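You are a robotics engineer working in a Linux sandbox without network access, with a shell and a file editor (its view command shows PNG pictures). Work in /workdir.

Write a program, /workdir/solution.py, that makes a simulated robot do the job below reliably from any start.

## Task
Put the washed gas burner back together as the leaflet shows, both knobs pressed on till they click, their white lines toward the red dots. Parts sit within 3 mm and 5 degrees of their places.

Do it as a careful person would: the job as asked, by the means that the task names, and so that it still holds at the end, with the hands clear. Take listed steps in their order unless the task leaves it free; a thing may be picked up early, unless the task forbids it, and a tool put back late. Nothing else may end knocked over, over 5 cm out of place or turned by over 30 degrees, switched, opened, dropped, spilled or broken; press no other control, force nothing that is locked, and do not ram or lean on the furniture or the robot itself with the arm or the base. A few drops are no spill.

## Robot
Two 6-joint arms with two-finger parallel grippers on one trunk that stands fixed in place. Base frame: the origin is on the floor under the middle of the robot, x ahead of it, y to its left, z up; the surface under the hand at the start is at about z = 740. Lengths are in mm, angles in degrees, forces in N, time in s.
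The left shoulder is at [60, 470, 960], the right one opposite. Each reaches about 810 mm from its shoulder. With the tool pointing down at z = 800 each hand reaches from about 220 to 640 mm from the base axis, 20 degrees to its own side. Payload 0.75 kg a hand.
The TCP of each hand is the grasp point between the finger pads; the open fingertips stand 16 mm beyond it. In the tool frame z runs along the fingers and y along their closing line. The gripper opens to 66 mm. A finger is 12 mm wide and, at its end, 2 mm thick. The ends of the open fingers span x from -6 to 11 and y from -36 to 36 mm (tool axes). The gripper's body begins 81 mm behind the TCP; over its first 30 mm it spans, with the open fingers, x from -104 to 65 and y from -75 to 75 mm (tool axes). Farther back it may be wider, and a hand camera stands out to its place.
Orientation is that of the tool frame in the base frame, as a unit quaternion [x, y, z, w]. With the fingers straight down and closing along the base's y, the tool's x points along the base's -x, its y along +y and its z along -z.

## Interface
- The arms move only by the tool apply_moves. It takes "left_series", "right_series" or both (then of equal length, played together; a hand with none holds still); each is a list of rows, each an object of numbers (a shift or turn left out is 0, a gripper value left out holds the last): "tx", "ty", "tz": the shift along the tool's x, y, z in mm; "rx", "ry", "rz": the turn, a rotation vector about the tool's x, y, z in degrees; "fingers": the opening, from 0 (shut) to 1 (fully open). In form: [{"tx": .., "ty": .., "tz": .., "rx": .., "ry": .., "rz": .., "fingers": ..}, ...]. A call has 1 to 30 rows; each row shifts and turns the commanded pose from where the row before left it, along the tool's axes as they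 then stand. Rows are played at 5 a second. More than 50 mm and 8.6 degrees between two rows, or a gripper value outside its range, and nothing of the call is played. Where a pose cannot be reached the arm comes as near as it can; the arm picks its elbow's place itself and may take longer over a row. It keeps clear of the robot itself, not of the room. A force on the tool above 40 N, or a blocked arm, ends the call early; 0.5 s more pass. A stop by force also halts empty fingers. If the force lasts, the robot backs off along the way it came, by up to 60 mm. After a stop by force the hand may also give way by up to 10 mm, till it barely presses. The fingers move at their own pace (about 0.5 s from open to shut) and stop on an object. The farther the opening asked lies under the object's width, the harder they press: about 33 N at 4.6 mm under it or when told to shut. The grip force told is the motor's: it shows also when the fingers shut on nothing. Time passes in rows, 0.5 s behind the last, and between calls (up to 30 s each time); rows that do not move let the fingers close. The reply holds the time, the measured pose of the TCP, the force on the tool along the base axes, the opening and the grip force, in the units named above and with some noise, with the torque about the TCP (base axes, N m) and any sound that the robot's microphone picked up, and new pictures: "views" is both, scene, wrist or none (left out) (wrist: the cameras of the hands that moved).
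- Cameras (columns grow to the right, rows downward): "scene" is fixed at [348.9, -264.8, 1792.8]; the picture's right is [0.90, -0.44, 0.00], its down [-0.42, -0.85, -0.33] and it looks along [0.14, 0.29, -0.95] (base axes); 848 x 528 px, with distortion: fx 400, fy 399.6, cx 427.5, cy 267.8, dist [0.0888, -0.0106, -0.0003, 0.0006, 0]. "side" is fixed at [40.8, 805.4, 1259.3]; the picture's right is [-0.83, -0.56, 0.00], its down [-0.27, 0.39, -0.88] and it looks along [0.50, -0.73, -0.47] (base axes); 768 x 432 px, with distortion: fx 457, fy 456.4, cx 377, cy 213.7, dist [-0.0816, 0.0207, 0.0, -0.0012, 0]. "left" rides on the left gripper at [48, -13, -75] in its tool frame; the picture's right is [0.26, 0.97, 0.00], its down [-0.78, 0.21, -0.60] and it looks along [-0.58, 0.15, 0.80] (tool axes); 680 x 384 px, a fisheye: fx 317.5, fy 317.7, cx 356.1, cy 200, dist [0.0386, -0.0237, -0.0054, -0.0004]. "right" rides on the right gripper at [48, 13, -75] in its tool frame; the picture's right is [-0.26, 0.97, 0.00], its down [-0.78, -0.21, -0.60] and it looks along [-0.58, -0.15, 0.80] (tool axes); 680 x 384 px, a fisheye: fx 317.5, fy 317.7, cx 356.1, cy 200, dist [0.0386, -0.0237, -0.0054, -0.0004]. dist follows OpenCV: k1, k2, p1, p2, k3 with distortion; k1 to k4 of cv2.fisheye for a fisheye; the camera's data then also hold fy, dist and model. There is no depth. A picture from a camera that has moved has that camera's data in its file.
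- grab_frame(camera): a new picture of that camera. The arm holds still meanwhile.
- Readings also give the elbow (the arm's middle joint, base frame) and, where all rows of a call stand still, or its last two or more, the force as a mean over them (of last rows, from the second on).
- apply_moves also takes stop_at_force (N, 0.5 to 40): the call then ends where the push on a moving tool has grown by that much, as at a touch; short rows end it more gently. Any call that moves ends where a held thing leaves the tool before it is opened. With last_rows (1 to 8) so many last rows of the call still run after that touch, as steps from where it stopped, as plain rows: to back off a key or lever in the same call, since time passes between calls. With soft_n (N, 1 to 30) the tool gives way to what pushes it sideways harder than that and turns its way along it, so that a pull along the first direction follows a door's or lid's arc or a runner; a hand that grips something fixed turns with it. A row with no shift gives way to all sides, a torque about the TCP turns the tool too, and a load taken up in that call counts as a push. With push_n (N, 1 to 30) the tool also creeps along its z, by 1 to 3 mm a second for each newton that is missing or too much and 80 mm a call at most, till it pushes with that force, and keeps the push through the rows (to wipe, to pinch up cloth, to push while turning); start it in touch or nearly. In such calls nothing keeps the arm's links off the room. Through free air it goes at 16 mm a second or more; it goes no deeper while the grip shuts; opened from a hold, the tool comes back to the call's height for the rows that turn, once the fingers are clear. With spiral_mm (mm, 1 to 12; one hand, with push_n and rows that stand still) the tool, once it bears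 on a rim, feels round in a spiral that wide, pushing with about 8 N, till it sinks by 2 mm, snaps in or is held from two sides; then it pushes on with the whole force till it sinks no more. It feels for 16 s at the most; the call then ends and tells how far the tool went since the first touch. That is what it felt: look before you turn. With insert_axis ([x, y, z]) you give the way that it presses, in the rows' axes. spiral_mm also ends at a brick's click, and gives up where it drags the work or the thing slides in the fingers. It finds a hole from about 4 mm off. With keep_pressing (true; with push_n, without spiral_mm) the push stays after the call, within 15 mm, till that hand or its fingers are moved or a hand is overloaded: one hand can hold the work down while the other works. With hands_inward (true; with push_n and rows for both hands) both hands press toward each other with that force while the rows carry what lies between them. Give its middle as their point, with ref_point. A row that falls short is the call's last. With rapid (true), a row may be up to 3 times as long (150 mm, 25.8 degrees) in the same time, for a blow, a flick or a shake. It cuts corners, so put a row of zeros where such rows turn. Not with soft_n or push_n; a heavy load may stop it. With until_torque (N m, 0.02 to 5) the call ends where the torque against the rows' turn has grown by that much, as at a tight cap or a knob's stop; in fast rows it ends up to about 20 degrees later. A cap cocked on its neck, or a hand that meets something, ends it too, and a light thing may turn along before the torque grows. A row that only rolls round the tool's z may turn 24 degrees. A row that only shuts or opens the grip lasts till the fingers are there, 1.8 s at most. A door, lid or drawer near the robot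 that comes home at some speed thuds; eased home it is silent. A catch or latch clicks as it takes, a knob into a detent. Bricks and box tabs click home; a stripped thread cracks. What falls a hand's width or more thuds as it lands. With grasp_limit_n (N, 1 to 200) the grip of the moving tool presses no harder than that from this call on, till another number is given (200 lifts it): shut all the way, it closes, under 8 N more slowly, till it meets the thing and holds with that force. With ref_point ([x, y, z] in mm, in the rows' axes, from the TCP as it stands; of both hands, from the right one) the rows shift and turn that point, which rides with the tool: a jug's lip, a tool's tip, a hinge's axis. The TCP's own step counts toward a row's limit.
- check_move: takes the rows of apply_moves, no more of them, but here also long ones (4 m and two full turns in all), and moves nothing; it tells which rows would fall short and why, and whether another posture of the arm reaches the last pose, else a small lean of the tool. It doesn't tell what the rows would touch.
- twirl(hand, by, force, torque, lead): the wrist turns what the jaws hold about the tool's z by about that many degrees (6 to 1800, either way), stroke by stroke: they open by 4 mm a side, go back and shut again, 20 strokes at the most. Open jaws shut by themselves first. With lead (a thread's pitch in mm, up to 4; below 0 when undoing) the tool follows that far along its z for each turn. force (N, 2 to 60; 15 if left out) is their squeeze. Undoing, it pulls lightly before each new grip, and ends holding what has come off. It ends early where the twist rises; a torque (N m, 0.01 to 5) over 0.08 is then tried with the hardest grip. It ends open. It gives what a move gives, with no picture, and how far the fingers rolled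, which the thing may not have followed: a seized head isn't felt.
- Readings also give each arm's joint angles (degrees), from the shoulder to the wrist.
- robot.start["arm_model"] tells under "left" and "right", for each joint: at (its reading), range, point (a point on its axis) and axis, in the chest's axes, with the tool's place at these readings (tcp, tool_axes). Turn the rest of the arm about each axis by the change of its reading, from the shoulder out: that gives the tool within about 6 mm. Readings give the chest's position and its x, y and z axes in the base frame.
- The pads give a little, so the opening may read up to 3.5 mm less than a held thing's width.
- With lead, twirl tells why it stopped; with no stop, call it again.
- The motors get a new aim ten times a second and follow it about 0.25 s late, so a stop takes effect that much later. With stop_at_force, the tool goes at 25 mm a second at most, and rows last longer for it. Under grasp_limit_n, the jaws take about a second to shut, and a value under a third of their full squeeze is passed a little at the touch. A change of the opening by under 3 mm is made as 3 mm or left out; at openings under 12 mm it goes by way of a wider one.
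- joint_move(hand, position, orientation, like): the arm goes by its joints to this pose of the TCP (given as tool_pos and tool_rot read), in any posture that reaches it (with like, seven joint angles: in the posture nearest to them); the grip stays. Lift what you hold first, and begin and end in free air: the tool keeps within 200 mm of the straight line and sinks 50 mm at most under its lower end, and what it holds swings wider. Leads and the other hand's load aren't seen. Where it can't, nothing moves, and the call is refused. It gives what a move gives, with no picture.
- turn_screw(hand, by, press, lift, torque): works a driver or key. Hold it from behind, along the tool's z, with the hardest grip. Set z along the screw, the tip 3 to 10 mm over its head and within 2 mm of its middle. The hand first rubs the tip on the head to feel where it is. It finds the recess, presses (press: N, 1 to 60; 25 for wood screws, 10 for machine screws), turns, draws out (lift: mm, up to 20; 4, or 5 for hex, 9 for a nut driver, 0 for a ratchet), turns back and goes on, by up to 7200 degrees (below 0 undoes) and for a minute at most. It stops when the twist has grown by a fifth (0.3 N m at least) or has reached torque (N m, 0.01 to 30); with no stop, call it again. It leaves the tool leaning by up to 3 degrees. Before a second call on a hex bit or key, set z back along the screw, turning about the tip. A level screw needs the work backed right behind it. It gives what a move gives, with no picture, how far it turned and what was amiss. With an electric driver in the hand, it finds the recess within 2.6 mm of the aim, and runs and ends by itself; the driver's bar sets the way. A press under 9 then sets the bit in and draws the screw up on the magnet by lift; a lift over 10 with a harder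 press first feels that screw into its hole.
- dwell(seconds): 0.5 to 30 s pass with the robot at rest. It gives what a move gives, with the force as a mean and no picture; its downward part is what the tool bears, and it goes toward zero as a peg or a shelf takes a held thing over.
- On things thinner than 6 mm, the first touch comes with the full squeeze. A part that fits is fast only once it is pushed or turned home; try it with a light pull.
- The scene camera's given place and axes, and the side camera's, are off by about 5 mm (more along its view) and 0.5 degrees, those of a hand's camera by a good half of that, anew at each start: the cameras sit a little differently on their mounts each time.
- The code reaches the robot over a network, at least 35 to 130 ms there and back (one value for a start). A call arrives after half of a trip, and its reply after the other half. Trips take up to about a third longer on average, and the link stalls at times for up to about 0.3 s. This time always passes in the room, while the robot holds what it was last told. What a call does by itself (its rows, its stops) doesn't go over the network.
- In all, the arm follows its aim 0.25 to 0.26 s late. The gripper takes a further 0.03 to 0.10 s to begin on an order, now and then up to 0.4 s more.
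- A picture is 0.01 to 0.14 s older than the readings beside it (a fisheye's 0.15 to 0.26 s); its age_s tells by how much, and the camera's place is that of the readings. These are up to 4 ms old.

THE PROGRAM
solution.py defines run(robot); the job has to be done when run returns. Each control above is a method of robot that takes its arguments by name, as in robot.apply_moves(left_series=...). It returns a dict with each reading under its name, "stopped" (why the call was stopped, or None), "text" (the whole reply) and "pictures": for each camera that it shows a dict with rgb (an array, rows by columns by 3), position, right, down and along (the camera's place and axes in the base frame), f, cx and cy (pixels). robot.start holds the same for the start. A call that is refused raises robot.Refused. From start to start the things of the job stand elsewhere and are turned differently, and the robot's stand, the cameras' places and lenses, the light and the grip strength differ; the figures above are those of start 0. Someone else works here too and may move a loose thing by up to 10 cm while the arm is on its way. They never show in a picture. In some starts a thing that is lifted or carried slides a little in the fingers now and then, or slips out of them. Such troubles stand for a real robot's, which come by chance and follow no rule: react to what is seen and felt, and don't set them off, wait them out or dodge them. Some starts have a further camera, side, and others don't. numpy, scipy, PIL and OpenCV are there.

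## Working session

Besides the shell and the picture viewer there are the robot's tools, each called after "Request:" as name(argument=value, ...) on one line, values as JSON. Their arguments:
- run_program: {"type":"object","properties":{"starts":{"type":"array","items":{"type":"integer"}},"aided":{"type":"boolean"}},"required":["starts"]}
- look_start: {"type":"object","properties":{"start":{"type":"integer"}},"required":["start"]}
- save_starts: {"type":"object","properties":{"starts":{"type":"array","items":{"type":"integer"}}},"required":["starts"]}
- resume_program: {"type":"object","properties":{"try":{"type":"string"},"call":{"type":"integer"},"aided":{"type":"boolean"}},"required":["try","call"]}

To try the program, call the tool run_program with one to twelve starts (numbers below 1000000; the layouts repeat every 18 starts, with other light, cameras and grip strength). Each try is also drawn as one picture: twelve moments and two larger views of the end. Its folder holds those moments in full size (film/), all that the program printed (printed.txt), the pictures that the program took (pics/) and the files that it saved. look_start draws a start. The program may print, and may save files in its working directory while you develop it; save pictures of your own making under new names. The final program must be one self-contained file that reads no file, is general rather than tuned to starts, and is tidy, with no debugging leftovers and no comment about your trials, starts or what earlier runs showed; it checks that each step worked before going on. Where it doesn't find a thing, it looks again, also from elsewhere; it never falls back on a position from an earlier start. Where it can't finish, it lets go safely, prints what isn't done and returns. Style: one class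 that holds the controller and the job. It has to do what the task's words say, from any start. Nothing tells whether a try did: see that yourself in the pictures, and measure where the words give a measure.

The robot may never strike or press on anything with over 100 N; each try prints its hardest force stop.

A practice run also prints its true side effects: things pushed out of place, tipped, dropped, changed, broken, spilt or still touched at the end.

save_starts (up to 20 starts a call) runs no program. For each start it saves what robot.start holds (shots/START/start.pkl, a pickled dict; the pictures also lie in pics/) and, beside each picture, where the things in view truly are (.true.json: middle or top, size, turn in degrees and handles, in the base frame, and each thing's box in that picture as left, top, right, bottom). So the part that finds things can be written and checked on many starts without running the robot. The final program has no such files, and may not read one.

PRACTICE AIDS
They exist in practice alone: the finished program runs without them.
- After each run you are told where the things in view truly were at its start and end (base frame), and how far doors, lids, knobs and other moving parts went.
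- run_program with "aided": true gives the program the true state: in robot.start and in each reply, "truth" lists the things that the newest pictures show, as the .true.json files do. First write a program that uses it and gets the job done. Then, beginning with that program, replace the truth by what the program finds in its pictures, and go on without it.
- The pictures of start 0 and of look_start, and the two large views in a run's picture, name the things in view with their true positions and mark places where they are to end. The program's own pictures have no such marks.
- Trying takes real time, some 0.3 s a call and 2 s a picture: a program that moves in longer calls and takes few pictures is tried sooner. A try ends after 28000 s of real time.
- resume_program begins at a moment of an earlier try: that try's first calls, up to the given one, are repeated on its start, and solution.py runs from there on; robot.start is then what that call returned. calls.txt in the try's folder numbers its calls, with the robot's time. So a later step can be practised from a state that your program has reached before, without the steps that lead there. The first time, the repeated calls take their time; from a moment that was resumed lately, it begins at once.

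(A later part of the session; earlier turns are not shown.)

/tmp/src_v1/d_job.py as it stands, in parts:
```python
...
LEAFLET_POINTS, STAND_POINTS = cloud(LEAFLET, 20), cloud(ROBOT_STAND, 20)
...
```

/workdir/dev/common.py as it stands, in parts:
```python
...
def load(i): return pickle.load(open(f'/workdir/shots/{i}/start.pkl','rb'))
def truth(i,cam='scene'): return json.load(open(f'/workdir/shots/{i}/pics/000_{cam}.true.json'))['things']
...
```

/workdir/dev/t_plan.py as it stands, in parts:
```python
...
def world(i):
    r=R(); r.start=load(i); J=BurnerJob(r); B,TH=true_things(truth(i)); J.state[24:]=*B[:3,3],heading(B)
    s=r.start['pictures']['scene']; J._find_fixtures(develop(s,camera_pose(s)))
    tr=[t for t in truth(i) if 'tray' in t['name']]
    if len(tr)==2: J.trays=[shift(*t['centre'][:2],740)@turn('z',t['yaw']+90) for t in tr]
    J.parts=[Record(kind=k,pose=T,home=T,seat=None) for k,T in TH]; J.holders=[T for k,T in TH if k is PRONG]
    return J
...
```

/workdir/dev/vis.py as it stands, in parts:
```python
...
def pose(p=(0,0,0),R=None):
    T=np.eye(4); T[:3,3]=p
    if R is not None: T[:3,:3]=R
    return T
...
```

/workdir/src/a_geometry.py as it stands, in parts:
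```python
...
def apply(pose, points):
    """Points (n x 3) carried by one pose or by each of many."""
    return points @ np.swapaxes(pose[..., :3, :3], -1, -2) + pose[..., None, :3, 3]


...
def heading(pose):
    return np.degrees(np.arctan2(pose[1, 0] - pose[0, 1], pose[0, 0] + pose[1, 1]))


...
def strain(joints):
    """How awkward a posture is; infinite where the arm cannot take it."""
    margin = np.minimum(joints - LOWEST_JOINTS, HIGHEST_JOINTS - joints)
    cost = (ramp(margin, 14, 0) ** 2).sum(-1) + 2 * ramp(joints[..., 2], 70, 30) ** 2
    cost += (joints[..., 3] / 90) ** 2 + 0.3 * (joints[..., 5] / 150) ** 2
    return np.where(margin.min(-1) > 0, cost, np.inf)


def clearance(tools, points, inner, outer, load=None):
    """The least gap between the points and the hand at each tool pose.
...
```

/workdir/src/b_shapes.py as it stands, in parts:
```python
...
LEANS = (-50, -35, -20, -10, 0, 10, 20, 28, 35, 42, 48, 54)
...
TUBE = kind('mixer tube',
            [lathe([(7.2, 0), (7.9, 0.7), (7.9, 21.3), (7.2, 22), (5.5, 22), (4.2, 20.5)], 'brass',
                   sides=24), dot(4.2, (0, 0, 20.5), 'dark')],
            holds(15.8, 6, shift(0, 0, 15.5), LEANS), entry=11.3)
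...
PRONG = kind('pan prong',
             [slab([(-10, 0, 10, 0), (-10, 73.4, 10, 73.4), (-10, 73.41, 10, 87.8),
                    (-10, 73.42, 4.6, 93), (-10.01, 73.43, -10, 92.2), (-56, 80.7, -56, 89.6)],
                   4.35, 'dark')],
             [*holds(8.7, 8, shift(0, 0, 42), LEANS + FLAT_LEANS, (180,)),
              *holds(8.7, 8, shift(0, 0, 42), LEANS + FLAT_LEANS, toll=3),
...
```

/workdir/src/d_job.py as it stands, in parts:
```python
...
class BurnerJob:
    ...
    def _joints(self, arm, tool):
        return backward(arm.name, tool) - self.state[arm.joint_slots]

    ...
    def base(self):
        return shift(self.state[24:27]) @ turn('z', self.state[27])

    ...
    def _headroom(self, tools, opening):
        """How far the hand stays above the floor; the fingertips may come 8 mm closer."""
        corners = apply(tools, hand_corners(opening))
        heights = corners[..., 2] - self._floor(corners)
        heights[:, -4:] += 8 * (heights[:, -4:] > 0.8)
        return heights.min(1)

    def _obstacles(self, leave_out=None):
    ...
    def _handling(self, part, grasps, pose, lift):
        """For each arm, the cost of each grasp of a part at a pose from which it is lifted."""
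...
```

```bash
cd /workdir && sed -n 400,730p src/d_job.py; cat src/e_run.py
```

```text
        x, y = self.state[24:26]
        stances = [shift(0, 0, TABLE) @ turn('z', angle) for angle in range(-15, 16, 3)]
        self.trays = []
        for side in (1, -1):
            merit, pose = scan(picture, TRAY, stances, (x - 20, y + side * 310), (130, 120), 5, 1)[0]
            self.trays.append(fit(picture, TRAY, pose, spread([8, 8, 0.1, 0.1, 0.1, 2])).pose)
        stances = [shift(0, 0, TABLE + 2) @ turn('z', angle) for angle in range(-24, 25, 3)]
        merit, pose = scan(picture, LEAFLET, stances, (x + 230, y), (80, 200), 8, 1)[0]
        self.leaflet = pose if merit > 0.4 else shift(x + 190, y, TABLE)

    def _sightings(self, kind, picture, centre, extent, count):
        stances = [shift(0, 0, TRAY_FLOOR) @ turn('z', angle) for angle in kind.turns]
        places = scan(picture, kind.marks, stances, centre, extent, 3, count)
        result = []
        for merit, pose in places:
            floor = self._floor(pose[None, :3, 3])[0]
            if floor < PLATE - 10:
                result.append((merit, pose))
        return result

    def _survey(self, picture):
        for kind, count, tray in ((BOWL, 1, 0), (HEAD, 1, 0), (TUBE, 2, 0), (KNOB, 2, 0), (RING, 1, 1),
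                                  (PRONG, 4, 1), (CROWN, 1, 1), (CAP, 1, 1)):
            tray = self.trays[tray]
            places = self._sightings(kind, picture, tray[:2, 3] + (50, 0), (230, 200), count + 3)
            inlet = apply(self.base, np.array([(122., -70, -40)]))[0]
            places = [(m, p) for m, p in places if np.linalg.norm((p[:3, 3] - inlet)[:2]) > 45]
            for merit, pose in places[:count]:
                self.parts.append(Record(kind=kind, pose=pose, cov=None, seat=None, merit=merit, home=None))
                if kind is PRONG:
                    self.holders.append(pose)

    def _locate(self, part):
        """Looks at a part from above with the nearer hand and measures where it stands."""
        kind = part.kind
        target = apply(part.pose, (kind.low + kind.high)[None] / 2)[0]
        arm = min(self.arms, key=lambda arm: np.linalg.norm(target - SHOULDERS[arm.name]))
        self._take_turn(arm)
        size = (kind.high - kind.low).max()
        tools, costs = self._viewpoints(arm, target, 150 + 0.7 * size, aim=18)
        sights = (between(part.pose, tools) @ self._mount(arm) @ turn('x', 18))[:, :3, 2]
        wanted = (0.45, 0.55, 0.7) if kind is PRONG else (0, 0, 1)
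        costs = costs + 4 * np.linalg.norm(np.abs(sights) - wanted, axis=1)
        costs += np.abs(self._joints(arm, tools) - arm.joints)[:, 5] / 150
        self._travel(arm, tools[costs.argmin()], FULL_OPENING)
        picture = self._look(arm)
        for merit, pose in self._sightings(kind, picture, part.pose[:2, 3], (20, 20), 1):
            lean = 1 if kind is PRONG else 0.3
            part.pose, part.cov = self._grounded(pose), spread([5, 5, 0.7, lean, lean, 8])
            if kind is PRONG:
                part.pose = part.pose @ shift(0, 0, 0.4) @ turn('y', -2.3)
            if self._measure(part, picture):
                return
        raise Setback(f'the {kind.name} is not where it was seen')

    # ---------------------------------------------------------------------------------- planning

    def _handling(self, part, grasps, pose, lift):
        """For each arm, the cost of each grasp of a part at a pose from which it is lifted."""
        kind, points = part.kind, self._obstacles(part)
        points = points[np.linalg.norm(points - pose[:3, 3], axis=1) < 280]
        points = points[kind.skin.query(apply(np.linalg.inv(pose), points), distance_upper_bound=6)[0] > 5]
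        tools = pose @ grasps
        backs = shift([[(0, 0, -hold.approach)] for hold in kind.holds])
        stages = np.array([tools, tools @ backs, shift(0, 0, lift) @ tools])
        costs = np.array([strain(self._joints(arm, stages)).max(0) for arm in self.arms])
        costs += (tilt(tools @ turn('x', 180)) / 50) ** 2
        for row, hold in enumerate(kind.holds):
            which = costs[:, row].min(0) < np.inf
            if which.any():
                gaps = np.min([clearance(stage[row, which], points, hold.width, hold.opening)
                               for stage in stages]
                              + [self._headroom(tools[row, which], hold.opening) + 3], 0)
                costs[:, row, which] += np.where(gaps > 2.5, 4 * ramp(gaps, 16, 2.5) ** 2, np.inf)
        return costs

    def _standoff(self, arm, tools):
        return shift(0, SIDES[arm.name] * 60, 0) @ tools @ shift(0, 0, -STANDOFF)

    def _pass_table(self, kind):
        """For each left and right grasp, the cost of holding a part with both, and its pose then."""
        if kind.name not in self.pass_tables:
            grasps = kind.grasps.reshape(-1, 4, 4)
            poses = np.tile(MEETING, (1500, 1, 1))
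            poses[:, :3, :3] = Rotation.random(len(poses), random_state=0).as_matrix()
            poses = poses @ shift(-(kind.low + kind.high) / 2)
            left, right = (np.array([self._meeting_strain(arm, poses @ grasp) for grasp in grasps])
                           for arm in self.arms)
            best = np.array([(row + right).argmin(1) for row in left])
            costs = np.take_along_axis(left, best, 1) + np.take_along_axis(right, best.T, 1).T
            gaps = np.zeros(costs.shape)
            for k, grasp in enumerate(grasps):
                hold = kind.holds[k // len(kind.spins)]
                hand = apply(grasp, hand_points(hold.width + 6))
                others = np.flatnonzero((costs[k] < np.inf) | (costs[:, k] < np.inf))
                rows = others // len(kind.spins)
                for width, opening in {(other.width, other.opening) for other in kind.holds}:
                    some = others[[kind.holds[row].width == width for row in rows]]
                    if len(some):
                        gaps[k, some] = np.min([
                            clearance(grasps[some] @ shift(0, 0, -back), hand, width, opening)
                            for back in (0, 40)], 0)
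            gaps = np.minimum(gaps, gaps.T)
            costs += np.where(gaps > 6, 4 * ramp(gaps, 25, 6) ** 2, np.inf)
            self.pass_tables[kind.name] = costs + REGRASP, poses, best
        return self.pass_tables[kind.name]

    def _meeting_strain(self, arm, tools):
        """How awkward it is to hold a part for the other hand; each has to keep to its side."""
        costs = np.full(len(tools), np.inf, np.float32)
        fair = (tools[:, 1, 2] * SIDES[arm.name] < -0.35) & (tools[:, 2, 2] < 0.2)
        stages = np.array([tools[fair], self._standoff(arm, tools[fair])])
        costs[fair] = strain(self._joints(arm, stages)).max(0) / 2
        return costs

    def _plan(self, part, seat):
        """The next move on the cheapest way to the seat: to pick, to pass or to put the part."""
        kind, grasps = part.kind, part.kind.grasps.copy()
        holder = next((k for k, arm in enumerate(self.arms) if arm.held is part), None)
        if holder is not None:
            row, column = divmod(part.grasp, len(kind.spins))
            grasps[row] = kind.spins @ np.linalg.inv(part.grip @ kind.spins[column])
        stations = [(seat, kind.entry)]
        tables = [self._handling(part, grasps, seat, kind.entry + HOVER)]
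        if holder is None:
            picking = self._handling(part, grasps, part.pose, 35).reshape(2, -1)
        tolls = np.repeat([hold.toll for hold in kind.holds], len(kind.spins))
        for effort in range(3):
            if effort == 1 and kind is not PRONG:
                turns = range(0, 360, 45) if kind.keyed else (0,)
                stations += [(part.home @ turn('z', angle), 0) for angle in turns]
                tables += [self._handling(part, grasps, pose, HOVER) for pose, _ in stations[1:]]
            putting = np.array(tables)
            if not kind.keyed:
                putting[...] = putting.min(3, keepdims=True)
            putting = putting.reshape(len(tables), 2, -1)
            passing = self._pass_table(kind)[0] if effort == 2 else np.full((1, 1), np.inf)
            onward = putting[0] + tolls
            for _ in range(3):
                resting = [(table.reshape(2, -1) + onward).min() + REGRASP for table in tables[1:]]
                passes = np.array([passing + onward[1], passing.T + onward[0]])
                options = np.array([putting[0] + tolls, *map(np.add, putting[1:], resting),
                                    np.broadcast_to(passes.min(2), onward.shape)])
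                onward = options.min(0)
            cost = (picking + onward).min() if holder is None else onward[holder, part.grasp]
            if cost < (9 if effort == 0 or kind is PRONG else np.inf):
                break
        if cost == np.inf:
            raise Setback(f'no grasp takes the {kind.name} to its place')
        if holder is None:
            hand, grasp = np.unravel_index((picking + onward).argmin(), onward.shape)
            return Record(act=self._pick, arm=self.arms[hand], grasp=grasp, cost=cost)
        choice = options[:, holder, part.grasp].argmin()
        if choice == len(stations):
            grasp = passes[holder, part.grasp].argmin()
            _, poses, best = self._pass_table(kind)
            pose = poses[best[(part.grasp, grasp) if holder == 0 else (grasp, part.grasp)]]
            return Record(act=self._pass, arm=self.arms[holder], grasp=grasp, pose=pose, cost=cost)
        pose, entry = stations[choice]
        if not kind.keyed:
            pose = pose @ kind.spins[tables[choice][holder, row].argmin()] @ kind.spins[column].T
        return Record(act=self._put, arm=self.arms[holder], pose=pose, entry=entry, final=choice == 0, cost=cost)

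    # ---------------------------------------------------------------------------------- handling

    def _close_on(self, arm, part, grasp):
        """Brings the open fingers from before a part to one of its grasps and shuts them."""
        kind = part.kind
        hold, goal = kind.holds[grasp // len(kind.spins)], part.pose @ kind.grasps.reshape(-1, 4, 4)[grasp]
        for back, within in ((hold.approach - 10, 1.8), (0, 1.0)):
            self._move(arm, goal @ shift(0, 0, -back))
            miss = self._settle(arm, goal @ shift(0, 0, -back), PAD[:3, 3], within)
        if np.linalg.norm(miss) > 4:
            raise Setback(f'the fingers do not get round the {kind.name}')
        self._play(arm, [], 0, rest=3)
        say('closed', arm.opening, hold.width)  #D
        if not hold.width - 5 < arm.opening < hold.width + 2.5:
            self._play(arm, [], hold.opening, rest=2)
            raise Setback(f'the fingers did not close on the {kind.name}')
        slip = untwist(between(self._tool(arm), goal)) * (1, 0, 1, 0, 1, 0)
        part.grip = twist(slip) @ between(goal, part.pose)
        part.grasp, part.hold, arm.held = grasp, hold, part

    def _pick(self, part, move):
        arm, kind = move.arm, part.kind
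        row, column = divmod(move.grasp, len(kind.spins))
        hold, before = kind.holds[row], part.pose
        self._take_turn(arm)
        self._travel(arm, part.pose @ kind.grasps[row, column] @ shift(0, 0, -hold.approach), hold.opening)
        if not self._measure(part, self._look(arm)):
            raise Setback(f'the {kind.name} is not where it was seen')
        if not kind.keyed:
            part.pose = part.pose @ turn('z', -heading(between(before, part.pose)))
        self._close_on(arm, part, move.grasp)
        self._move(arm, shift(0, 0, 35) @ self._tool(arm))
        self._measure_held(arm, self._look(arm))

    def _pass(self, part, move):
        giver, kind = move.arm, part.kind
        taker = next(arm for arm in self.arms if arm is not giver)
        self._travel(giver, move.pose @ np.linalg.inv(part.grip))
        self._measure_held(giver, self._look(giver))
        row, column = divmod(move.grasp, len(kind.spins))
        goal, hold = part.pose @ kind.grasps[row, column], part.hold
        self._travel(taker, self._standoff(taker, goal), kind.holds[row].opening)
        self._move(taker, goal @ shift(0, 0, -STANDOFF))
        part.pose = self._tool(giver) @ part.grip
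        self._close_on(taker, part, move.grasp)
        giver.held = None
        self._play(giver, [], hold.opening, rest=2)
        released = self._tool(giver)
        self._move(giver, released @ shift(0, 0, -STANDOFF))
        self._move(giver, self._standoff(giver, released))
        self._park(giver)
        self._measure_held(taker, self._look(taker))

    def _measure_held(self, arm, picture):
        part = arm.held
        sway = 6 if part.kind in (BOWL, RING) else 1.5
        cov = spread([2.5, 0.8, 2.5, sway, 6, sway], np.linalg.inv(part.grip) @ PAD)
        result = hunt(picture, part.kind.shape, part.pose, cov, self._screens(part))
        say('held', result.quality, result.count, untwist(between(part.pose, result.pose)))  #D
        if arm.opening < part.hold.width - 6:
            arm.held = None
            raise Setback(f'the {part.kind.name} is no longer in the hand')
        if result.quality > 0.5 and result.count > 20:
            part.pose, part.grip = result.pose, between(self._tool(arm), result.pose)

    def _put(self, part, move):
        arm, kind = move.arm, part.kind
        seat, base = between(self.base, move.pose), self.base

        def tool(height):
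            return shift(0, 0, height) @ base @ seat @ np.linalg.inv(part.grip)

        def height():
            return (self._tool(arm) @ part.grip - base @ seat)[2, 3]

        self._travel(arm, tool(move.entry + HOVER))
        for attempt in range(6):
            picture = self._look(arm)
            self._measure_held(arm, picture)
            seen = self._measure_base(picture) if move.final else None
            base = base if seen is None else seen
            target = (base @ seat)[:3, 3]
            self._move(arm, tool(move.entry + 9))
            snapped = self._descend(arm, target, move.entry, 8)
            for _ in range(3):
                before = height()
                if before < (7 if kind is KNOB else 2.5) or snapped or not move.final:
                    break
                snapped = self._feel(arm)
                say('felt', untwist(between(base @ seat, self._tool(arm) @ part.grip)))  #D
                if height() > min(before - 1, move.entry - 3):
                    break
            if kind is KNOB and move.final and not snapped and height() < 7:
                snapped = self._descend(arm, target, 99, 30)
            say('inserted', untwist(between(base @ seat, self._tool(arm) @ part.grip)), snapped)  #D
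            if not move.final or (snapped if kind is KNOB else height() < 2.5):
                self._let_go(arm)
                part.seat = seat if move.final else None
                say('result', untwist(between(base @ seat, part.pose)))  #D
                return
            self._move(arm, tool(move.entry + HOVER))
        raise Setback(f'the {kind.name} does not go in')

    def _let_go(self, arm):
        part = arm.held
        self._play(arm, [arm.joints + arm.middle])
        part.pose, arm.held = self._tool(arm) @ part.grip, None
        self._play(arm, [], part.hold.opening, rest=2)
        self._move(arm, self._tool(arm) @ shift(0, 0, -part.hold.approach))
        part.cov = spread([1.5, 1.5, 2, 2, 2, 2])
        return self._measure(part, self._look(arm))

    def _choose(self, kind, seat):
        """The loose part of a kind that is the easiest to bring to a seat."""
        def cost(part):
            try:
                return self._plan(part, self.base @ seat).cost
            except Setback:
                return np.inf

        loose = [part for part in self.parts if part.kind is kind and part.seat is None]
        return min(loose, key=cost) if len(loose) > 1 else loose[0]

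    def _fit_part(self, kind, seat):
        part = self._choose(kind, seat)
        self._locate(part)
        while part.seat is None:
            move = self._plan(part, self.base @ seat)
            say('MOVE', kind.name, move.act.__name__, move.arm.name, move.cost, *([move.grasp, tilt(kind.grasps.reshape(-1, 4, 4)[move.grasp] @ turn('x', 180))] if hasattr(move, 'grasp') else []))  #D
            move.act(part, move)

    def prepare(self):
        self.state[24:] = 500, 0, PLATE, 0
        for arm in self.arms:
            self._park(arm)
        picture = self._find_base()
        self._survey(picture)
        seen = self.base
        for arm in self.arms[::-1]:
            self._calibrate(arm)
        say('state', self.state)  #D
        fix = self.scene_fix['scene'] = self.base @ np.linalg.inv(seen)
        self.trays = [fix @ pose for pose in self.trays]
        self.holders = [fix @ pose for pose in self.holders]
        self.leaflet = fix @ self.leaflet
        for part in self.parts:
            part.pose = part.home = self._grounded(fix @ part.pose)

    def run(self):
        self.prepare()
        checkpoint(self, 'prepared')  #D
        self.assemble()

    def assemble(self, first=0):
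        for number, (kind, seat) in list(enumerate(STEPS))[first:]:
            self._fit_part(kind, seat)
            checkpoint(self, number)  #D
        for arm in self.arms:
            self._park(arm)
def run(robot):
    BurnerJob(robot).run()
```

```bash
cd /workdir && cat dev/build.py dev/tail.py dev/lib.py dev/replay.py dev/resume.py dev/t_plan.py dev/n dev/x
```

```text
import sys,glob,re
mode=sys.argv[1] if len(sys.argv)>1 else 'dev'
parts=[open(f).read().strip('\n') for f in sorted(glob.glob('/workdir/src/[a-e]_*.py'))]
s='\n\n\n'.join(parts)+'\n'
if mode=='final':
    s=''.join(l for l in s.splitlines(True) if not l.rstrip().endswith('#D'))
else:
    s+='\n\n'+open('/workdir/dev/tail.py').read()
    for a in sys.argv[2:]:
        s+='\n'+(open(a).read() if a.endswith('.py') else a)+'\n'
open('/workdir/solution.py','w').write(s)
compile(s,'solution.py','exec'); print(mode,len(s.splitlines()),'lines')
import pickle, time, traceback, os
np.set_printoptions(precision=2, suppress=True, linewidth=200)
NOTES = []
class Proxy:
    def __init__(s, robot):
        s._r = robot; s.start = robot.start; s.Refused = robot.Refused; s.log = []; s.n = 0; s.clock = 0
        s._keep('start', None, robot.start)
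    def _keep(s, name, kw, r):
        r = dict(r)
        r['pictures'] = {c: {k: (cv2.imencode('.png', v)[1] if k == 'rgb' else v) for k, v in p.items()} for c, p in (r.get('pictures') or {}).items()}
        s.log.append((name, kw, r)); s.clock = r.get('clock', s.clock)
    def __getattr__(s, name):
        def call(**kw):
            s.n += 1
            try:
                r = getattr(s._r, name)(**kw)
            except s.Refused as e:
                s.log.append((name, kw, {'refused': str(e)})); say('REFUSED', name, e); raise
            s._keep(name, kw, r)
            ex = [l for l in r['text'].split('\n') if l and not l.split(':')[0].startswith(('left_', 'right_', 'chest', 'clock', 'truth', 'taken', 'left joints', 'right joints'))]
            if ex: say('   !!', ex)
            return r
        return call
PROXY = None
def say(*a):
    NOTES.append('%4d %5.0f ' % (PROXY.n, PROXY.clock) + ' '.join(('%.2f' % x if isinstance(x, float) else str(x)) for x in a))
def checkpoint(job, name):
    d = {k: v for k, v in vars(job).items() if k != 'robot'}
    CHECK[name] = (PROXY.n, freeze(d)); say('checkpoint', name)
CHECK = {}
KINDS = dict(BOWL=BOWL, TUBE=TUBE, HEAD=HEAD, RING=RING, CROWN=CROWN, CAP=CAP, PRONG=PRONG, KNOB=KNOB)
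def freeze(d):
    import io
    class P(pickle.Pickler):
        def persistent_id(s, o):
            for n, k in KINDS.items():
                if o is k: return n
    f = io.BytesIO(); P(f).dump(d); return f.getvalue()
def thaw(b):
    import io
    class U(pickle.Unpickler):
        def persistent_load(s, n): return KINDS[n]
    return U(io.BytesIO(b)).load()
plain_run = run
main = plain_run
def run(robot):
    global PROXY
    PROXY = Proxy(robot)
    try:
        main(PROXY)
    except Exception:
        say(traceback.format_exc()); print(traceback.format_exc()[-700:])
    finally:
        pickle.dump(PROXY.log, open('log.pkl', 'wb')); pickle.dump(CHECK, open('check.pkl', 'wb'))
        open('notes.txt', 'w').write('\n'.join(NOTES) + '\n')
import sys,pickle,glob,time,json,os
import numpy as np,cv2
from PIL import Image
np.set_printoptions(precision=2,suppress=True,linewidth=190)
say=lambda *a: None
exec(''.join(open(f).read() for f in sorted(glob.glob('/workdir/src/[a-d]_*.py'))))
from common import load,truth,save,tile,runlog,pics
def reading(L,i):
    while 'left_tool_pos' not in L[i][2]: i-=1
    return L[i][2]
def toolpose(r,h):
    T=shift(r[h+'_tool_pos']); T[:3,:3]=Rotation.from_quat(r[h+'_tool_rot']).as_matrix(); return T
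def show(pic,fits=(),z=1,gamma=0.7,mask=True):
    im=(255*np.clip(pic.rgb/255.,0,1)**gamma).astype(np.uint8)
    if mask: im[cv2.Canny(pic.free*255,50,100)>0]=(0,128,255)
    im=cv2.resize(im,None,fx=z,fy=z,interpolation=cv2.INTER_CUBIC)
    for f in fits:
        if f.count:
            for u,g in zip(f.uv,f.good):
                x,y=np.round((u+0.5)*z-0.5).astype(int); cv2.circle(im,(int(x),int(y)),0 if z<3 else 1,(0,255,0) if g else (255,0,255),-1)
    return im
def overlay(im,pic,shape,pose,z=1,col=(0,255,0)):
    S=outline(pic,shape,pose,2); uv=project(pic,apply(between(pic.pose,pose),S.points))
    for u in uv:
        x,y=np.round((u+0.5)*z-0.5).astype(int); cv2.circle(im,(int(x),int(y)),0,col,-1)
NAMES={'drip bowl':BOWL,'mixer tube':TUBE,'burner head':HEAD,'flame ring':RING,'burner crown':CROWN,'burner cap':CAP,'pan prong':PRONG,'gas knob':KNOB}
def true_things(TH):
    out=[];B=None
    for t in TH:
        n=t['name']
        if n=='boiling ring': B=shift(*t['centre'][:2],PLATE)@turn('z',t['yaw']+90)@shift(19,0,0)
        elif n in NAMES:
            k=NAMES[n]; T=shift(*t['centre'][:2],t['foot_top_z'][0])@turn('z',t['yaw']+(90 if k is KNOB else 0))
            if k is PRONG: T=shift(*t['centre'][:2],744)@turn('z',t['yaw'])@shift(23,0,0)
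            out.append((k,T))
    return B,out
from lib import *
import lib
def rlog(name):
    L=runlog(name)
    return L
def thawpics(r):
    r=dict(r); r['pictures']={c:{k:(cv2.imdecode(v,cv2.IMREAD_UNCHANGED) if k=='rgb' and v.ndim<3 else v) for k,v in p.items()} for c,p in (r.get('pictures') or {}).items()}
    return r
class Done(Exception): pass
class Mock:
    class Refused(Exception): pass
    def __init__(s,L,n=0,stop=None):
        s.L=L; s.n=n; s.start=thawpics(L[0][2]); s.stop=stop or len(L)-1; s.sent=[]
    def __getattr__(s,name):
        def call(**kw):
            if s.n>=s.stop: raise Done('end of log')
            s.n+=1; n,k,r=s.L[s.n]
            if n!=name: raise Done(f'diverged at {s.n}: {name} vs {n}')
            if 'refused' in r: raise s.Refused(r['refused'])
            return thawpics(r)
        return call
KINDS = dict(BOWL=BOWL, TUBE=TUBE, HEAD=HEAD, RING=RING, CROWN=CROWN, CAP=CAP, PRONG=PRONG, KNOB=KNOB)
def thaw(b):
    import io
    class U(pickle.Unpickler):
        def persistent_load(s, n): return KINDS[n]
    return U(io.BytesIO(b)).load()
def rundir(name): return sorted(glob.glob(f'/workdir/runs/{name}*'))[-1]
def job(name,check=None,stop=None,verbose=True):
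    L=runlog(name); M=Mock(L,stop=stop)
    lib.say=(lambda *a: print(M.n,*[('%.2f'%x if isinstance(x,float) else x) for x in a])) if verbose else (lambda *a:None)
    lib.checkpoint=lambda *a:None
    if check is None: return BurnerJob(M),M
    n,b=pickle.load(open(rundir(name)+'/check.pkl','rb'))[check]
    J=BurnerJob.__new__(BurnerJob); J.__dict__.update(thaw(b)); J.robot=M; M.n=n
    return J,M
def commands(L):
    """True commanded joints after each call, from the rows."""
    cmd={h:None for h in SHOULDERS}; out=[]
    rd=lambda r,h: np.array(r[h+'_joint angles'])[[0,1,3,4,5,6]]*JOINT_SIGNS[h]
    for h in cmd: cmd[h]=forward(h,rd(L[0][2],h))
    for i,(n,k,r) in enumerate(L):
        if 'refused' in r: continue
        if n=='joint_move':
            T=shift(k['position']); T[:3,:3]=Rotation.from_quat(k['orientation']).as_matrix(); cmd[k['hand']]=T
            out.append((i,k['hand'],backward(k['hand'],T)[None],rd(r,k['hand']),r))
        if n=='apply_moves':
            for h in cmd:
                if h+'_series' in k:
                    Q=[backward(h,cmd[h])]
                    for row in k[h+'_series']:
                        cmd[h]=cmd[h]@twist([row.get(a,0) for a in ROW]); Q.append(backward(h,cmd[h]))
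                    out.append((i,h,np.array(Q),rd(r,h),r))
    return out
FITS=[]
_fit=lib.fit
def spy(M):
    def f(picture,shape,expected,cov,start=None,others=(),reaches=(5,3,2,1.5),**k):
        r=_fit(picture,shape,expected,cov,start,others,reaches,**k); FITS.append((M.n,picture,shape,expected,r)); return r
    lib.fit=f
def sheet(calls,z=1,crop=None,cols=2,name='f',gamma=0.7,expected=True):
    ims=[]
    for n in calls:
        F=[f for f in FITS if f[0]==n]
        if not F: continue
        im=show(F[0][1],[f[4] for f in F],z,gamma)
        if expected:
            for f in F: overlay(im,f[1],f[2],f[3],z,(255,255,0))
        if crop: im=im[crop[1]*z:crop[3]*z,crop[0]*z:crop[2]*z].copy()
        cv2.putText(im,str(n),(4,14),0,0.5,(255,255,255),1); ims.append(im)
    save(name,tile(ims,cols))
def resumed(name,stop=None,verbose=True):
    """Job as it stood at the start of a resumed try."""
    import re,base64,zlib
    src=open(rundir(name)+'/solution.py').read(); L=runlog(name)
    m=re.search(r"b64decode\(b'([^']*)'",src)
    if not m:
        J,M=job(name,stop=stop,verbose=verbose); spy(M); return J,M
    n=int(re.search(r'robot.n = (\d+)',src).group(1)); L=[L[0]]*n+L
    M=Mock(L,n,stop)
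    lib.say=(lambda *a: print(M.n,*[('%.2f'%x if isinstance(x,float) else x) for x in a])) if verbose else (lambda *a:None)
    lib.checkpoint=lambda *a:None
    J=BurnerJob.__new__(BurnerJob); J.__dict__.update(thaw(zlib.decompress(base64.b64decode(m.group(1))))); J.robot=M; spy(M)
    return J,M
def play(f,*a):
    try: f(*a)
    except (Done,Setback) as e: print('ended:',repr(e))
def replay_body(run,stop=None):
    import re
    J,M=resumed(run,stop)
    src=open(rundir(run)+'/solution.py').read()
    body=src[src.index('job.robot = robot; robot.n'):].split('\n',1)[1]
    import textwrap
    g=dict(vars(lib)); g.update(job=J,robot=M,say=lib.say,checkpoint=lambda *a:None)
    play(exec,textwrap.dedent(body),g)
    return J,M
import sys,pickle,glob,base64,zlib,subprocess
run,name=sys.argv[1],sys.argv[2]
d=sorted(glob.glob(f'/workdir/runs/{run}*'))[-1]
C=pickle.load(open(d+'/check.pkl','rb')); key=int(name) if name.isdigit() else name
n,b=C[key]
body=sys.argv[3] if len(sys.argv)>3 else f'job.assemble({key+1 if name.isdigit() else 0})'
if body.endswith('.py'): body=open(body).read().replace('\n','\n    ')
code=f'''
def main(robot):
    import base64, zlib
    job = BurnerJob.__new__(BurnerJob)
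    job.__dict__.update(thaw(zlib.decompress(base64.b64decode({base64.b64encode(zlib.compress(b))!r}))))
    job.robot = robot; robot.n = {n}
    {body}
'''
open('/tmp/res.py','w').write(code)
subprocess.run(['python','/workdir/dev/build.py','dev','/tmp/res.py'])
print('resume try',d.split('/')[-1],'call',n)
from lib import *
import sys
class R: pass
def world(i):
    r=R(); r.start=load(i); J=BurnerJob(r); B,TH=true_things(truth(i)); J.state[24:]=*B[:3,3],heading(B)
    s=r.start['pictures']['scene']; J._find_fixtures(develop(s,camera_pose(s)))
    tr=[t for t in truth(i) if 'tray' in t['name']]
    if len(tr)==2: J.trays=[shift(*t['centre'][:2],740)@turn('z',t['yaw']+90) for t in tr]
    J.parts=[Record(kind=k,pose=T,home=T,seat=None) for k,T in TH]; J.holders=[T for k,T in TH if k is PRONG]
    return J
def gname(k,g):
    h=k.holds[g//len(k.spins)]; c=(h.tool@PAD)[:3,3]
    return '%d'%round(float(tilt(h.tool@turn('x',180))))+(('e' if h.width>10 else 'f')+'%d'%round(c[2])+('^' if h.tool[2,0]>0.05 else '') if k is PRONG else '')
def simulate(J,part,seat):
    k=part.kind; txt=''
    for n in range(9):
        try: m=J._plan(part,J.base@seat)
        except Setback as e:
            txt+='FAIL'; part.pose=J.base@seat; break
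        if n==0: txt+='(%.1f)'%m.cost
        act=m.act.__name__
        if act=='_put':
            m.arm.held=None; part.pose=m.pose
            if m.final: break
            txt+='_'
        else:
            arm=m.arm if act=='_pick' else [a for a in J.arms if a is not m.arm][0]
            for a in J.arms: a.held=None
            arm.held=part; part.grasp=m.grasp; part.grip=np.linalg.inv(k.grasps.reshape(-1,4,4)[m.grasp])
            txt+=('>' if act=='_pass' else '')+arm.name[0].upper()+gname(k,m.grasp)
    for a in J.arms: a.held=None
    part.seat=seat
    return txt
if __name__=='__main__':
  tables={}
  for i in map(int,sys.argv[1:]) if len(sys.argv)>1 else range(18):
    J=world(i); J.pass_tables=tables; out=[]; t=time.time()
    for k,seat in STEPS:
        if not [p for p in J.parts if p.kind is k and p.seat is None]: continue
        out.append(k.name.split()[-1][:2]+simulate(J,J._choose(k,seat),seat))
    print(i,'%.0fs'%(time.time()-t),' '.join(out),flush=True)
#!/bin/bash
d=$(ls -d /workdir/runs/${1}* | tail -1); grep -v '^ *File\|^    [a-z~^]\| move ' $d/notes.txt | sed 's/  */ /g' | cut -c1-170
#!/bin/bash
cd /workdir/dev; { echo "from replay import *"; cat; } > /workdir/dev/_x.py; python _x.py "$@"
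```

```bash
cd /workdir/dev && time python t_plan.py; python - <<'E'
from lib import *
for i in (1,2,3):
    print(i)
    for t in truth(i): print('  ',t['name'],np.round(t['centre']),t.get('yaw'))
E
```

```text
0 5s bo(4.9)L28 tu(3.7)L28 tu(5.2)L20 he(1.9)L35 ri(9.2)R48 cr(5.8)R48 ca(6.4)R48 pr(6.1)R50e40 pr(1.3)R28f42 pr(23.0)R35f81^>L90e40^>R35f85>L56e40 pr(16.2)R35f81^>L110e40>R75f85^>L28f42 kn(2.2)L10 kn(3.0)L10
1 9s bo(4.9)L28 tu(3.0)L10 tuFAIL he(1.2)L10 ri(5.7)R42 cr(5.6)R42 ca(6.5)R48 pr(4.8)R44e40 pr(0.9)R20f42 pr(15.3)R50f42^>L35f81 pr(11.3)R28f81>L75e40^ kn(1.9)L0 kn(2.1)L0
2 3s bo(7.0)L28 tu(8.2)L48 tu(8.4)L42 he(4.5)L48 ri(4.2)R28 cr(3.7)R35 ca(4.3)R28 pr(5.2)R38e40^ pr(0.5)R10f42 prFAIL prFAIL kn(4.3)L35 kn(5.7)L10
3 4s bo(5.0)L28 tu(4.0)L28 tu(3.7)L28 he(1.8)L35 ri(4.3)R28 cr(3.7)R35 ca(5.4)R28 pr(5.4)R38e40^ pr(0.4)R10f42 prFAIL pr(6.7)R48f85>L35f42 kn(4.2)L10 kn(4.0)L10
4 5s bo(4.9)L28 tu(2.8)L10 tu(2.9)L10 he(1.1)L10 ri(6.7)R48 cr(6.0)R48 ca(9.6)R48 pr(5.9)R50e40 pr(1.3)R28f42 pr(16.7)R50f42^>L35f81 pr(13.2)R35f81^>L75e40^ kn(1.9)L0 kn(1.9)L0
5 4s bo(5.0)L28 tu(3.9)L28 tu(3.7)L28 he(1.9)L35 ri(4.4)R28 cr(4.0)R35 ca(4.5)R28 pr(5.0)R38e40^ pr(0.4)R10f42 prFAIL pr(13.9)R20f81^>L110e40>R75f85^>L28f42 kn(2.6)L20 kn(2.0)L0
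6 4s bo(5.0)L28 tu(4.6)L35 tu(5.4)L28 he(2.5)L35 ri(4.0)R20 cr(3.5)R20 ca(3.8)R20 pr(5.9)R38e40^ pr(0.1)R0f42 pr(9.9)R35f81 pr(13.4)R0f81>L110e40>R75f85^>L28f42 kn(3.2)L20 kn(2.1)L0
7 5s bo(5.0)L28 tu(2.8)L10 tu(2.7)L10 he(1.1)L10 ri(6.1)R42 cr(7.0)R48 ca(6.1)R48 pr(5.8)R50e40 pr(1.2)R20f42 pr(15.4)R50f42^>L35f81 pr(11.2)R35f81^>L75e40^ kn(1.9)L0 kn(1.9)L0
8 4s bo(4.9)L28 tu(3.2)L20 tu(4.0)L35 he(1.6)L35 ri(4.9)R35 cr(4.5)R35 ca(4.7)R35 pr(6.0)R44e40 pr(0.6)R10f42 prFAIL pr(10.9)R0f85>L75e40^ kn(2.1)L0 kn(1.9)L0
9 5s bo(4.9)L28 tu(4.4)L35 tu(7.3)L28 he(2.1)L35 ri(3.4)R10 cr(2.8)R10 ca(3.2)R10 pr(3.5)R20f42^ pr(0.1)R0f42 pr(6.9)R35f81 pr(3.4)R10f42^ kn(3.9)L28 kn(2.1)L0
10 4s bo(4.9)L28 tu(4.1)L28 tu(4.5)L35 he(1.9)L35 ri(3.9)R20 cr(3.9)R10 ca(3.7)R10 pr(6.4)R38e40^ pr(0.1)R0f42 pr(9.3)R35f81 pr(12.5)R28f85>L35f42^ kn(2.7)L20 kn(1.9)L0
11 3s bo(5.0)L28 tu(4.4)L35 tu(4.0)L28 he(2.5)L35 ri(9.3)R54 cr(7.7)R54 ca(7.9)R54 pr(7.8)R56e40 pr(1.5)R35f42 pr(23.7)R35f81^>L110e40>R90f85>L62e40^ pr(23.6)R56e40>L35f85>R56e40 kn(3.3)L20 kn(2.6)L0
12 5s bo(4.9)L28 tu(3.0)L10 tu(3.1)L20 he(1.1)L10 ri(5.2)L35 cr(5.4)R48 ca(5.5)R48 pr(5.0)R44e40 pr(1.0)R20f42 pr(15.2)R50f42^>L35f81 pr(11.4)R35f81>L75e40^ kn(1.9)L0 kn(2.4)L10
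13 4s bo(4.9)L28 tu(4.5)L35 tu(5.0)L20 he(1.9)L35 ri(3.9)R20 cr(3.5)R20 ca(3.9)R20 pr(5.9)R38e40^ pr(0.1)R0f42 pr(10.3)R35f81 pr(13.5)R10f81^>L110e40>R75f85^>L28f42 kn(3.5)L28 kn(2.1)L0
14 6s bo(5.0)L28 tu(2.8)L0 tu(5.4)L10 he(0.4)L0 ri(5.2)L35 cr(5.5)R48 ca(5.8)R48 pr(4.8)R44e40 pr(1.1)R20f42 pr(14.5)R50f42^>L35f81 pr(11.1)R35f81>L75e40^ kn(1.9)L0 kn(2.0)L0
15 5s bo(4.9)L28 tu(2.9)L20 tu(2.9)L10 he(1.2)L10 ri(4.7)R28 cr(4.3)R35 ca(8.1)R28 pr(5.4)R44e40 pr(0.4)R10f42 pr(17.0)R50f42^>L28f81 pr(10.4)R10f81>L75e40^ kn(2.1)L10 kn(2.0)L10
16 5s bo(4.9)L28 tu(2.9)L10 tu(5.1)L10 he(1.1)L10 ri(5.2)R35 cr(4.2)R35 ca(5.3)R28 pr(5.4)R38e40^ pr(0.4)R10f42 pr(8.3)R42f85>L42f42 pr(10.2)R10f81>L75e40^ kn(2.0)L10 kn(2.8)L0
17 4s bo(4.9)L28 tu(4.5)L35 tu(4.3)L35 he(2.1)L35 ri(3.9)R20 cr(3.5)R28 ca(5.7)R20 pr(5.7)R38e40^ pr(0.1)R0f42 pr(17.1)R0f85>L90e40^>R42f81 pr(11.2)R0f85>L75e40^ kn(3.3)L28 kn(2.1)L0
1
   boiling ring [467.  96. 791.] -93.0
   drip bowl [510. 370. 752.] -90.0
   mixer tube [331. 425. 755.] 106.0
   mixer tube [626. 351. 751.] 173.0
   burner head [326. 303. 770.] -179.0
   flame ring [ 405. -163.  750.] -174.0
   burner crown [ 443. -257.  757.] 173.0
   burner cap [ 326. -273.  752.] 3.0
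   pan prong [ 508. -134.  790.] -93.0
   pan prong [ 567. -137.  790.] -93.0
   pan prong [ 502. -234.  790.] -93.0
   pan prong [ 562. -237.  790.] -93.0
   gas knob [349. 500. 756.] 43.0
   gas knob [407. 475. 756.] -90.0
   cream bowl tray [450. 400. 746.] -90.0
   cream prong tray [ 450. -191.  751.] -93.0
2
   boiling ring [539. -57. 791.] -93.0
   drip bowl [621. 218. 752.] -87.0
   mixer tube [595. 342. 755.] -87.0
   mixer tube [634. 365. 755.] -122.0
   burner head [440. 163. 770.] -145.0
   flame ring [ 439. -278.  750.] -62.0
   burner crown [ 542. -426.  757.] -117.0
   burner cap [ 554. -301.  752.] 43.0
   pan prong [ 605. -270.  790.] -90.0
   pan prong [ 665. -270.  790.] -90.0
   pan prong [ 605. -370.  790.] -90.0
   pan prong [ 665. -370.  790.] -90.0
   gas knob [416. 321. 756.] 101.0
   gas knob [513. 318. 756.] -87.0
3
   boiling ring [475.  -8. 791.] -90.0
   drip bowl [506. 264. 752.] -85.0
   mixer tube [437. 370. 755.] 21.0
   mixer tube [556. 371. 755.] 101.0
   burner head [355. 184. 770.] 7.0
   flame ring [ 375. -248.  750.] -144.0
   burner crown [ 363. -381.  757.] -79.0
   burner cap [ 298. -367.  753.] -110.0
   pan prong [ 504. -227.  790.] -93.0
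   pan prong [ 564. -230.  790.] -93.0
   pan prong [ 499. -326.  790.] -93.0
   pan prong [ 558. -330.  790.] -93.0
   gas knob [298. 316. 756.] 154.0
   gas knob [364. 380. 756.] -42.0
   cream bowl tray [444. 288. 746.] -85.0
   cream prong tray [ 446. -283.  751.] -93.0
real	1m30.006s
user	1m29.157s
sys	0m0.756s
```

View /workdir/start0/pics/000_scene.png

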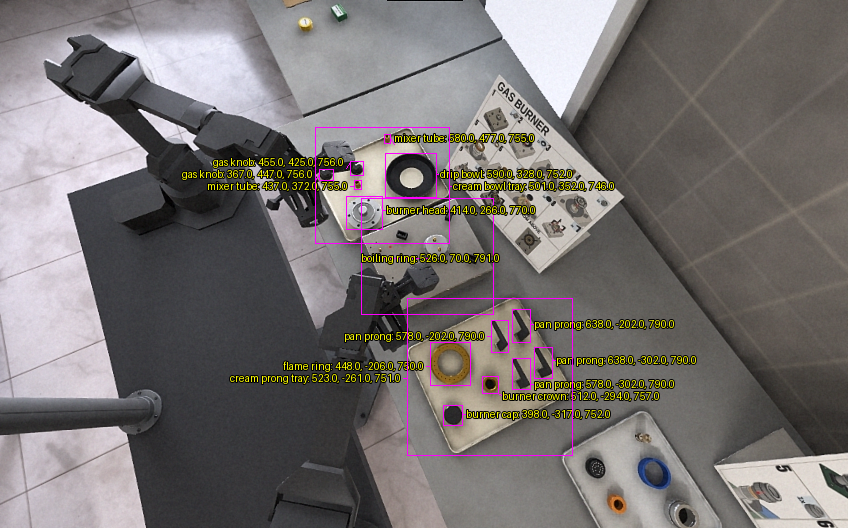

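```bash
cd /workdir/dev && python - <<'E'
from t_plan import *
J=world(1)
print(J.leaflet[:3,3],heading(J.leaflet),[t[:3,3] for t in J.trays])
print(json.dumps(load(1)['arm_model']['left'])[:1500])
p=[p for p in J.parts if p.kind is TUBE][1]
print(p.pose[:3,3])
c=J._handling(p,TUBE.grasps,p.pose,35); print(np.isfinite(c).sum())
tools=p.pose@TUBE.grasps
pts=J._obstacles(p)
for row,h in enumerate(TUBE.holds):
    s=strain(J._joints(J.arms[0],tools[row])); ok=s<np.inf
    if ok.any(): print(LEANS[row],ok.sum(),clearance(tools[row][ok],pts,h.width,h.opening).max(),clearance(tools[row][ok],apply(J.leaflet,LEAFLET_POINTS),h.width,h.opening).max(),J._headroom(tools[row][ok],h.opening).max())
for i in range(18):
    J=world(i); print(i,J.leaflet[:3,3],round(heading(J.leaflet)),J.base[:2,3],[(p.pose[:3,3]) for p in J.parts if p.kind is TUBE and p.pose[2,3]<742], [p.pose[:2,3] for p in J.parts if p.kind is PRONG][::3])
E
ls /workdir/shots/1/pics
```

```text
[683.97 167.01 742.  ] 6.000000000000001 [array([450., 400., 740.]), array([ 450., -191.,  740.])]
{"at": [34.46, 7.03, 0.01, 89.54, 0.04, 84.43, 34.25], "range": [[-175.0, 175.0], [-104.0, 70.0], [0.0, 0.0], [2.0, 178.0], [-175.0, 175.0], [-105.0, 126.0], [-175.0, 175.0]], "point": [[60.0, 470.0, -48.0], [60.0, 470.0, 0.0], [60.0, 470.0, 0.0], [139.0, 415.8, 290.5], [302.8, 303.4, 267.5], [384.7, 247.1, 256.1], [383.2, 248.1, 151.4]], "axis": [[0.0, 0.0, -1.0], [0.5658, 0.8245, 0.0], [0.0, 0.0, 0.0], [0.5658, 0.8245, 0.0], [-0.8191, 0.5621, 0.1145], [0.5657, 0.8246, -0.0007], [0.015, -0.0094, 0.9998]], "slides": [false, false, false, false, false, false, false], "tcp": [381.8, 249.0, 56.4], "tool_axes": [[-0.9999, 0.0027, 0.0142], [0.0028, 1.0, 0.0094], [-0.0142, 0.0094, -0.9999]]}
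[626. 351. 740.]
0
-50 7 -4.088770389556885 23.762535858154298 -11.973082932255465
-35 9 -0.5147790021319416 25.392449951171876 14.447434881188428
-20 11 0.7011155281202655 25.392449951171876 14.853102342050306
-10 13 1.1877999353239126 28.308576583862305 15.454319201144017
0 22 1.3969283965982981 15.777450561523438 16.299999999999955
10 15 2.4330711619285488 15.101619720458984 15.523778472210779
20 13 2.10243999915615 25.17228889465332 14.989910399380506
28 12 1.643451515041635 22.415299224853516 14.748472361207632
35 10 0.9910960816827945 25.392449951171876 14.676865455728944
42 9 0.3544338810062069 25.591001510620117 14.736791164132569
48 8 -0.2760086797734598 26.764962005615235 12.338177484640255
54 7 -4.133888244628906 24.264515686035157 2.7071457513088717
0 [735.   125.67 742.  ] 9 [545.    69.67] [] [array([ 578., -225.]), array([ 638., -325.])]
1 [683.97 167.01 742.  ] 6 [485.97  95.01] [array([626., 351., 740.])] [array([ 506.8 , -156.97]), array([ 560.8 , -259.97])]
2 [ 771.97 -185.99  742.  ] 9 [557.97 -57.99] [] [array([ 605., -293.]), array([ 665., -393.])]
3 [708.  40. 742.] -12 [494.  -8.] [] [array([ 502.8 , -249.97]), array([ 556.8 , -352.97])]
4 [731.99  55.66 742.  ] 9 [493.99 111.66] [] [array([ 551.  , -169.91]), array([ 619.  , -264.91])]
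5 [729.97 -54.01 742.  ] 6 [507.97   1.99] [] [array([ 555., -243.]), array([ 615., -343.])]
6 [694.99  32.34 742.  ] 3 [488.99 -47.66] [] [array([ 505., -293.]), array([ 565., -393.])]
7 [707.9   84.99 742.  ] 0 [493.9  108.99] [] [array([ 525.6, -143. ]), array([ 582.6, -245. ])]
8 [665.97  22.01 742.  ] -6 [483.97  54.01] [array([697., 283., 740.])] [array([ 508.  , -208.91]), array([ 576.  , -303.91])]
9 [659.97 -39.01 742.  ] -3 [461.97 -55.01] [array([544., 104., 740.])] [array([ 503.8 , -334.97]), array([ 559.8 , -437.97])]
10 [714.99  -0.66 742.  ] -3 [468.99 -32.66] [array([709., 258., 740.])] [array([ 511.2 , -330.99]), array([ 569.2 , -431.99])]
11 [809.    57.33 742.  ] -6 [587.    65.33] [] [array([ 613.6 , -203.87]), array([ 662.6 , -310.87])]
12 [669.99  75.34 742.  ] -9 [487.99  99.34] [array([677., 428., 740.])] [array([ 514., -149.]), array([ 573., -249.])]
13 [693.99  27.66 742.  ] -6 [479.99 -36.34] [] [array([ 524., -317.]), array([ 585., -416.])]
14 [711. 173. 742.] 3 [441. 133.] [array([628., 429., 740.])] [array([ 522.6, -144. ]), array([ 581.6, -245. ])]
15 [683.93  64.66 742.  ] 12 [461.93  56.66] [array([657., 373., 740.])] [array([ 505., -193.]), array([ 565., -293.])]
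16 [710.82  52.64 742.  ] -18 [448.82  60.64] [array([623., 479., 740.])] [array([ 507.6, -223. ]), array([ 564.6, -324. ])]
17 [694.93 -75.34 742.  ] -6 [488.93 -35.34] [array([690., 222., 740.])] [array([ 505., -293.]), array([ 565., -394.])]
000_left.json
000_left.png
000_left.true.json
000_right.json
000_right.png
000_right.true.json
000_scene.json
000_scene.png
000_scene.true.json
000_side.json
000_side.png
000_side.true.json
```

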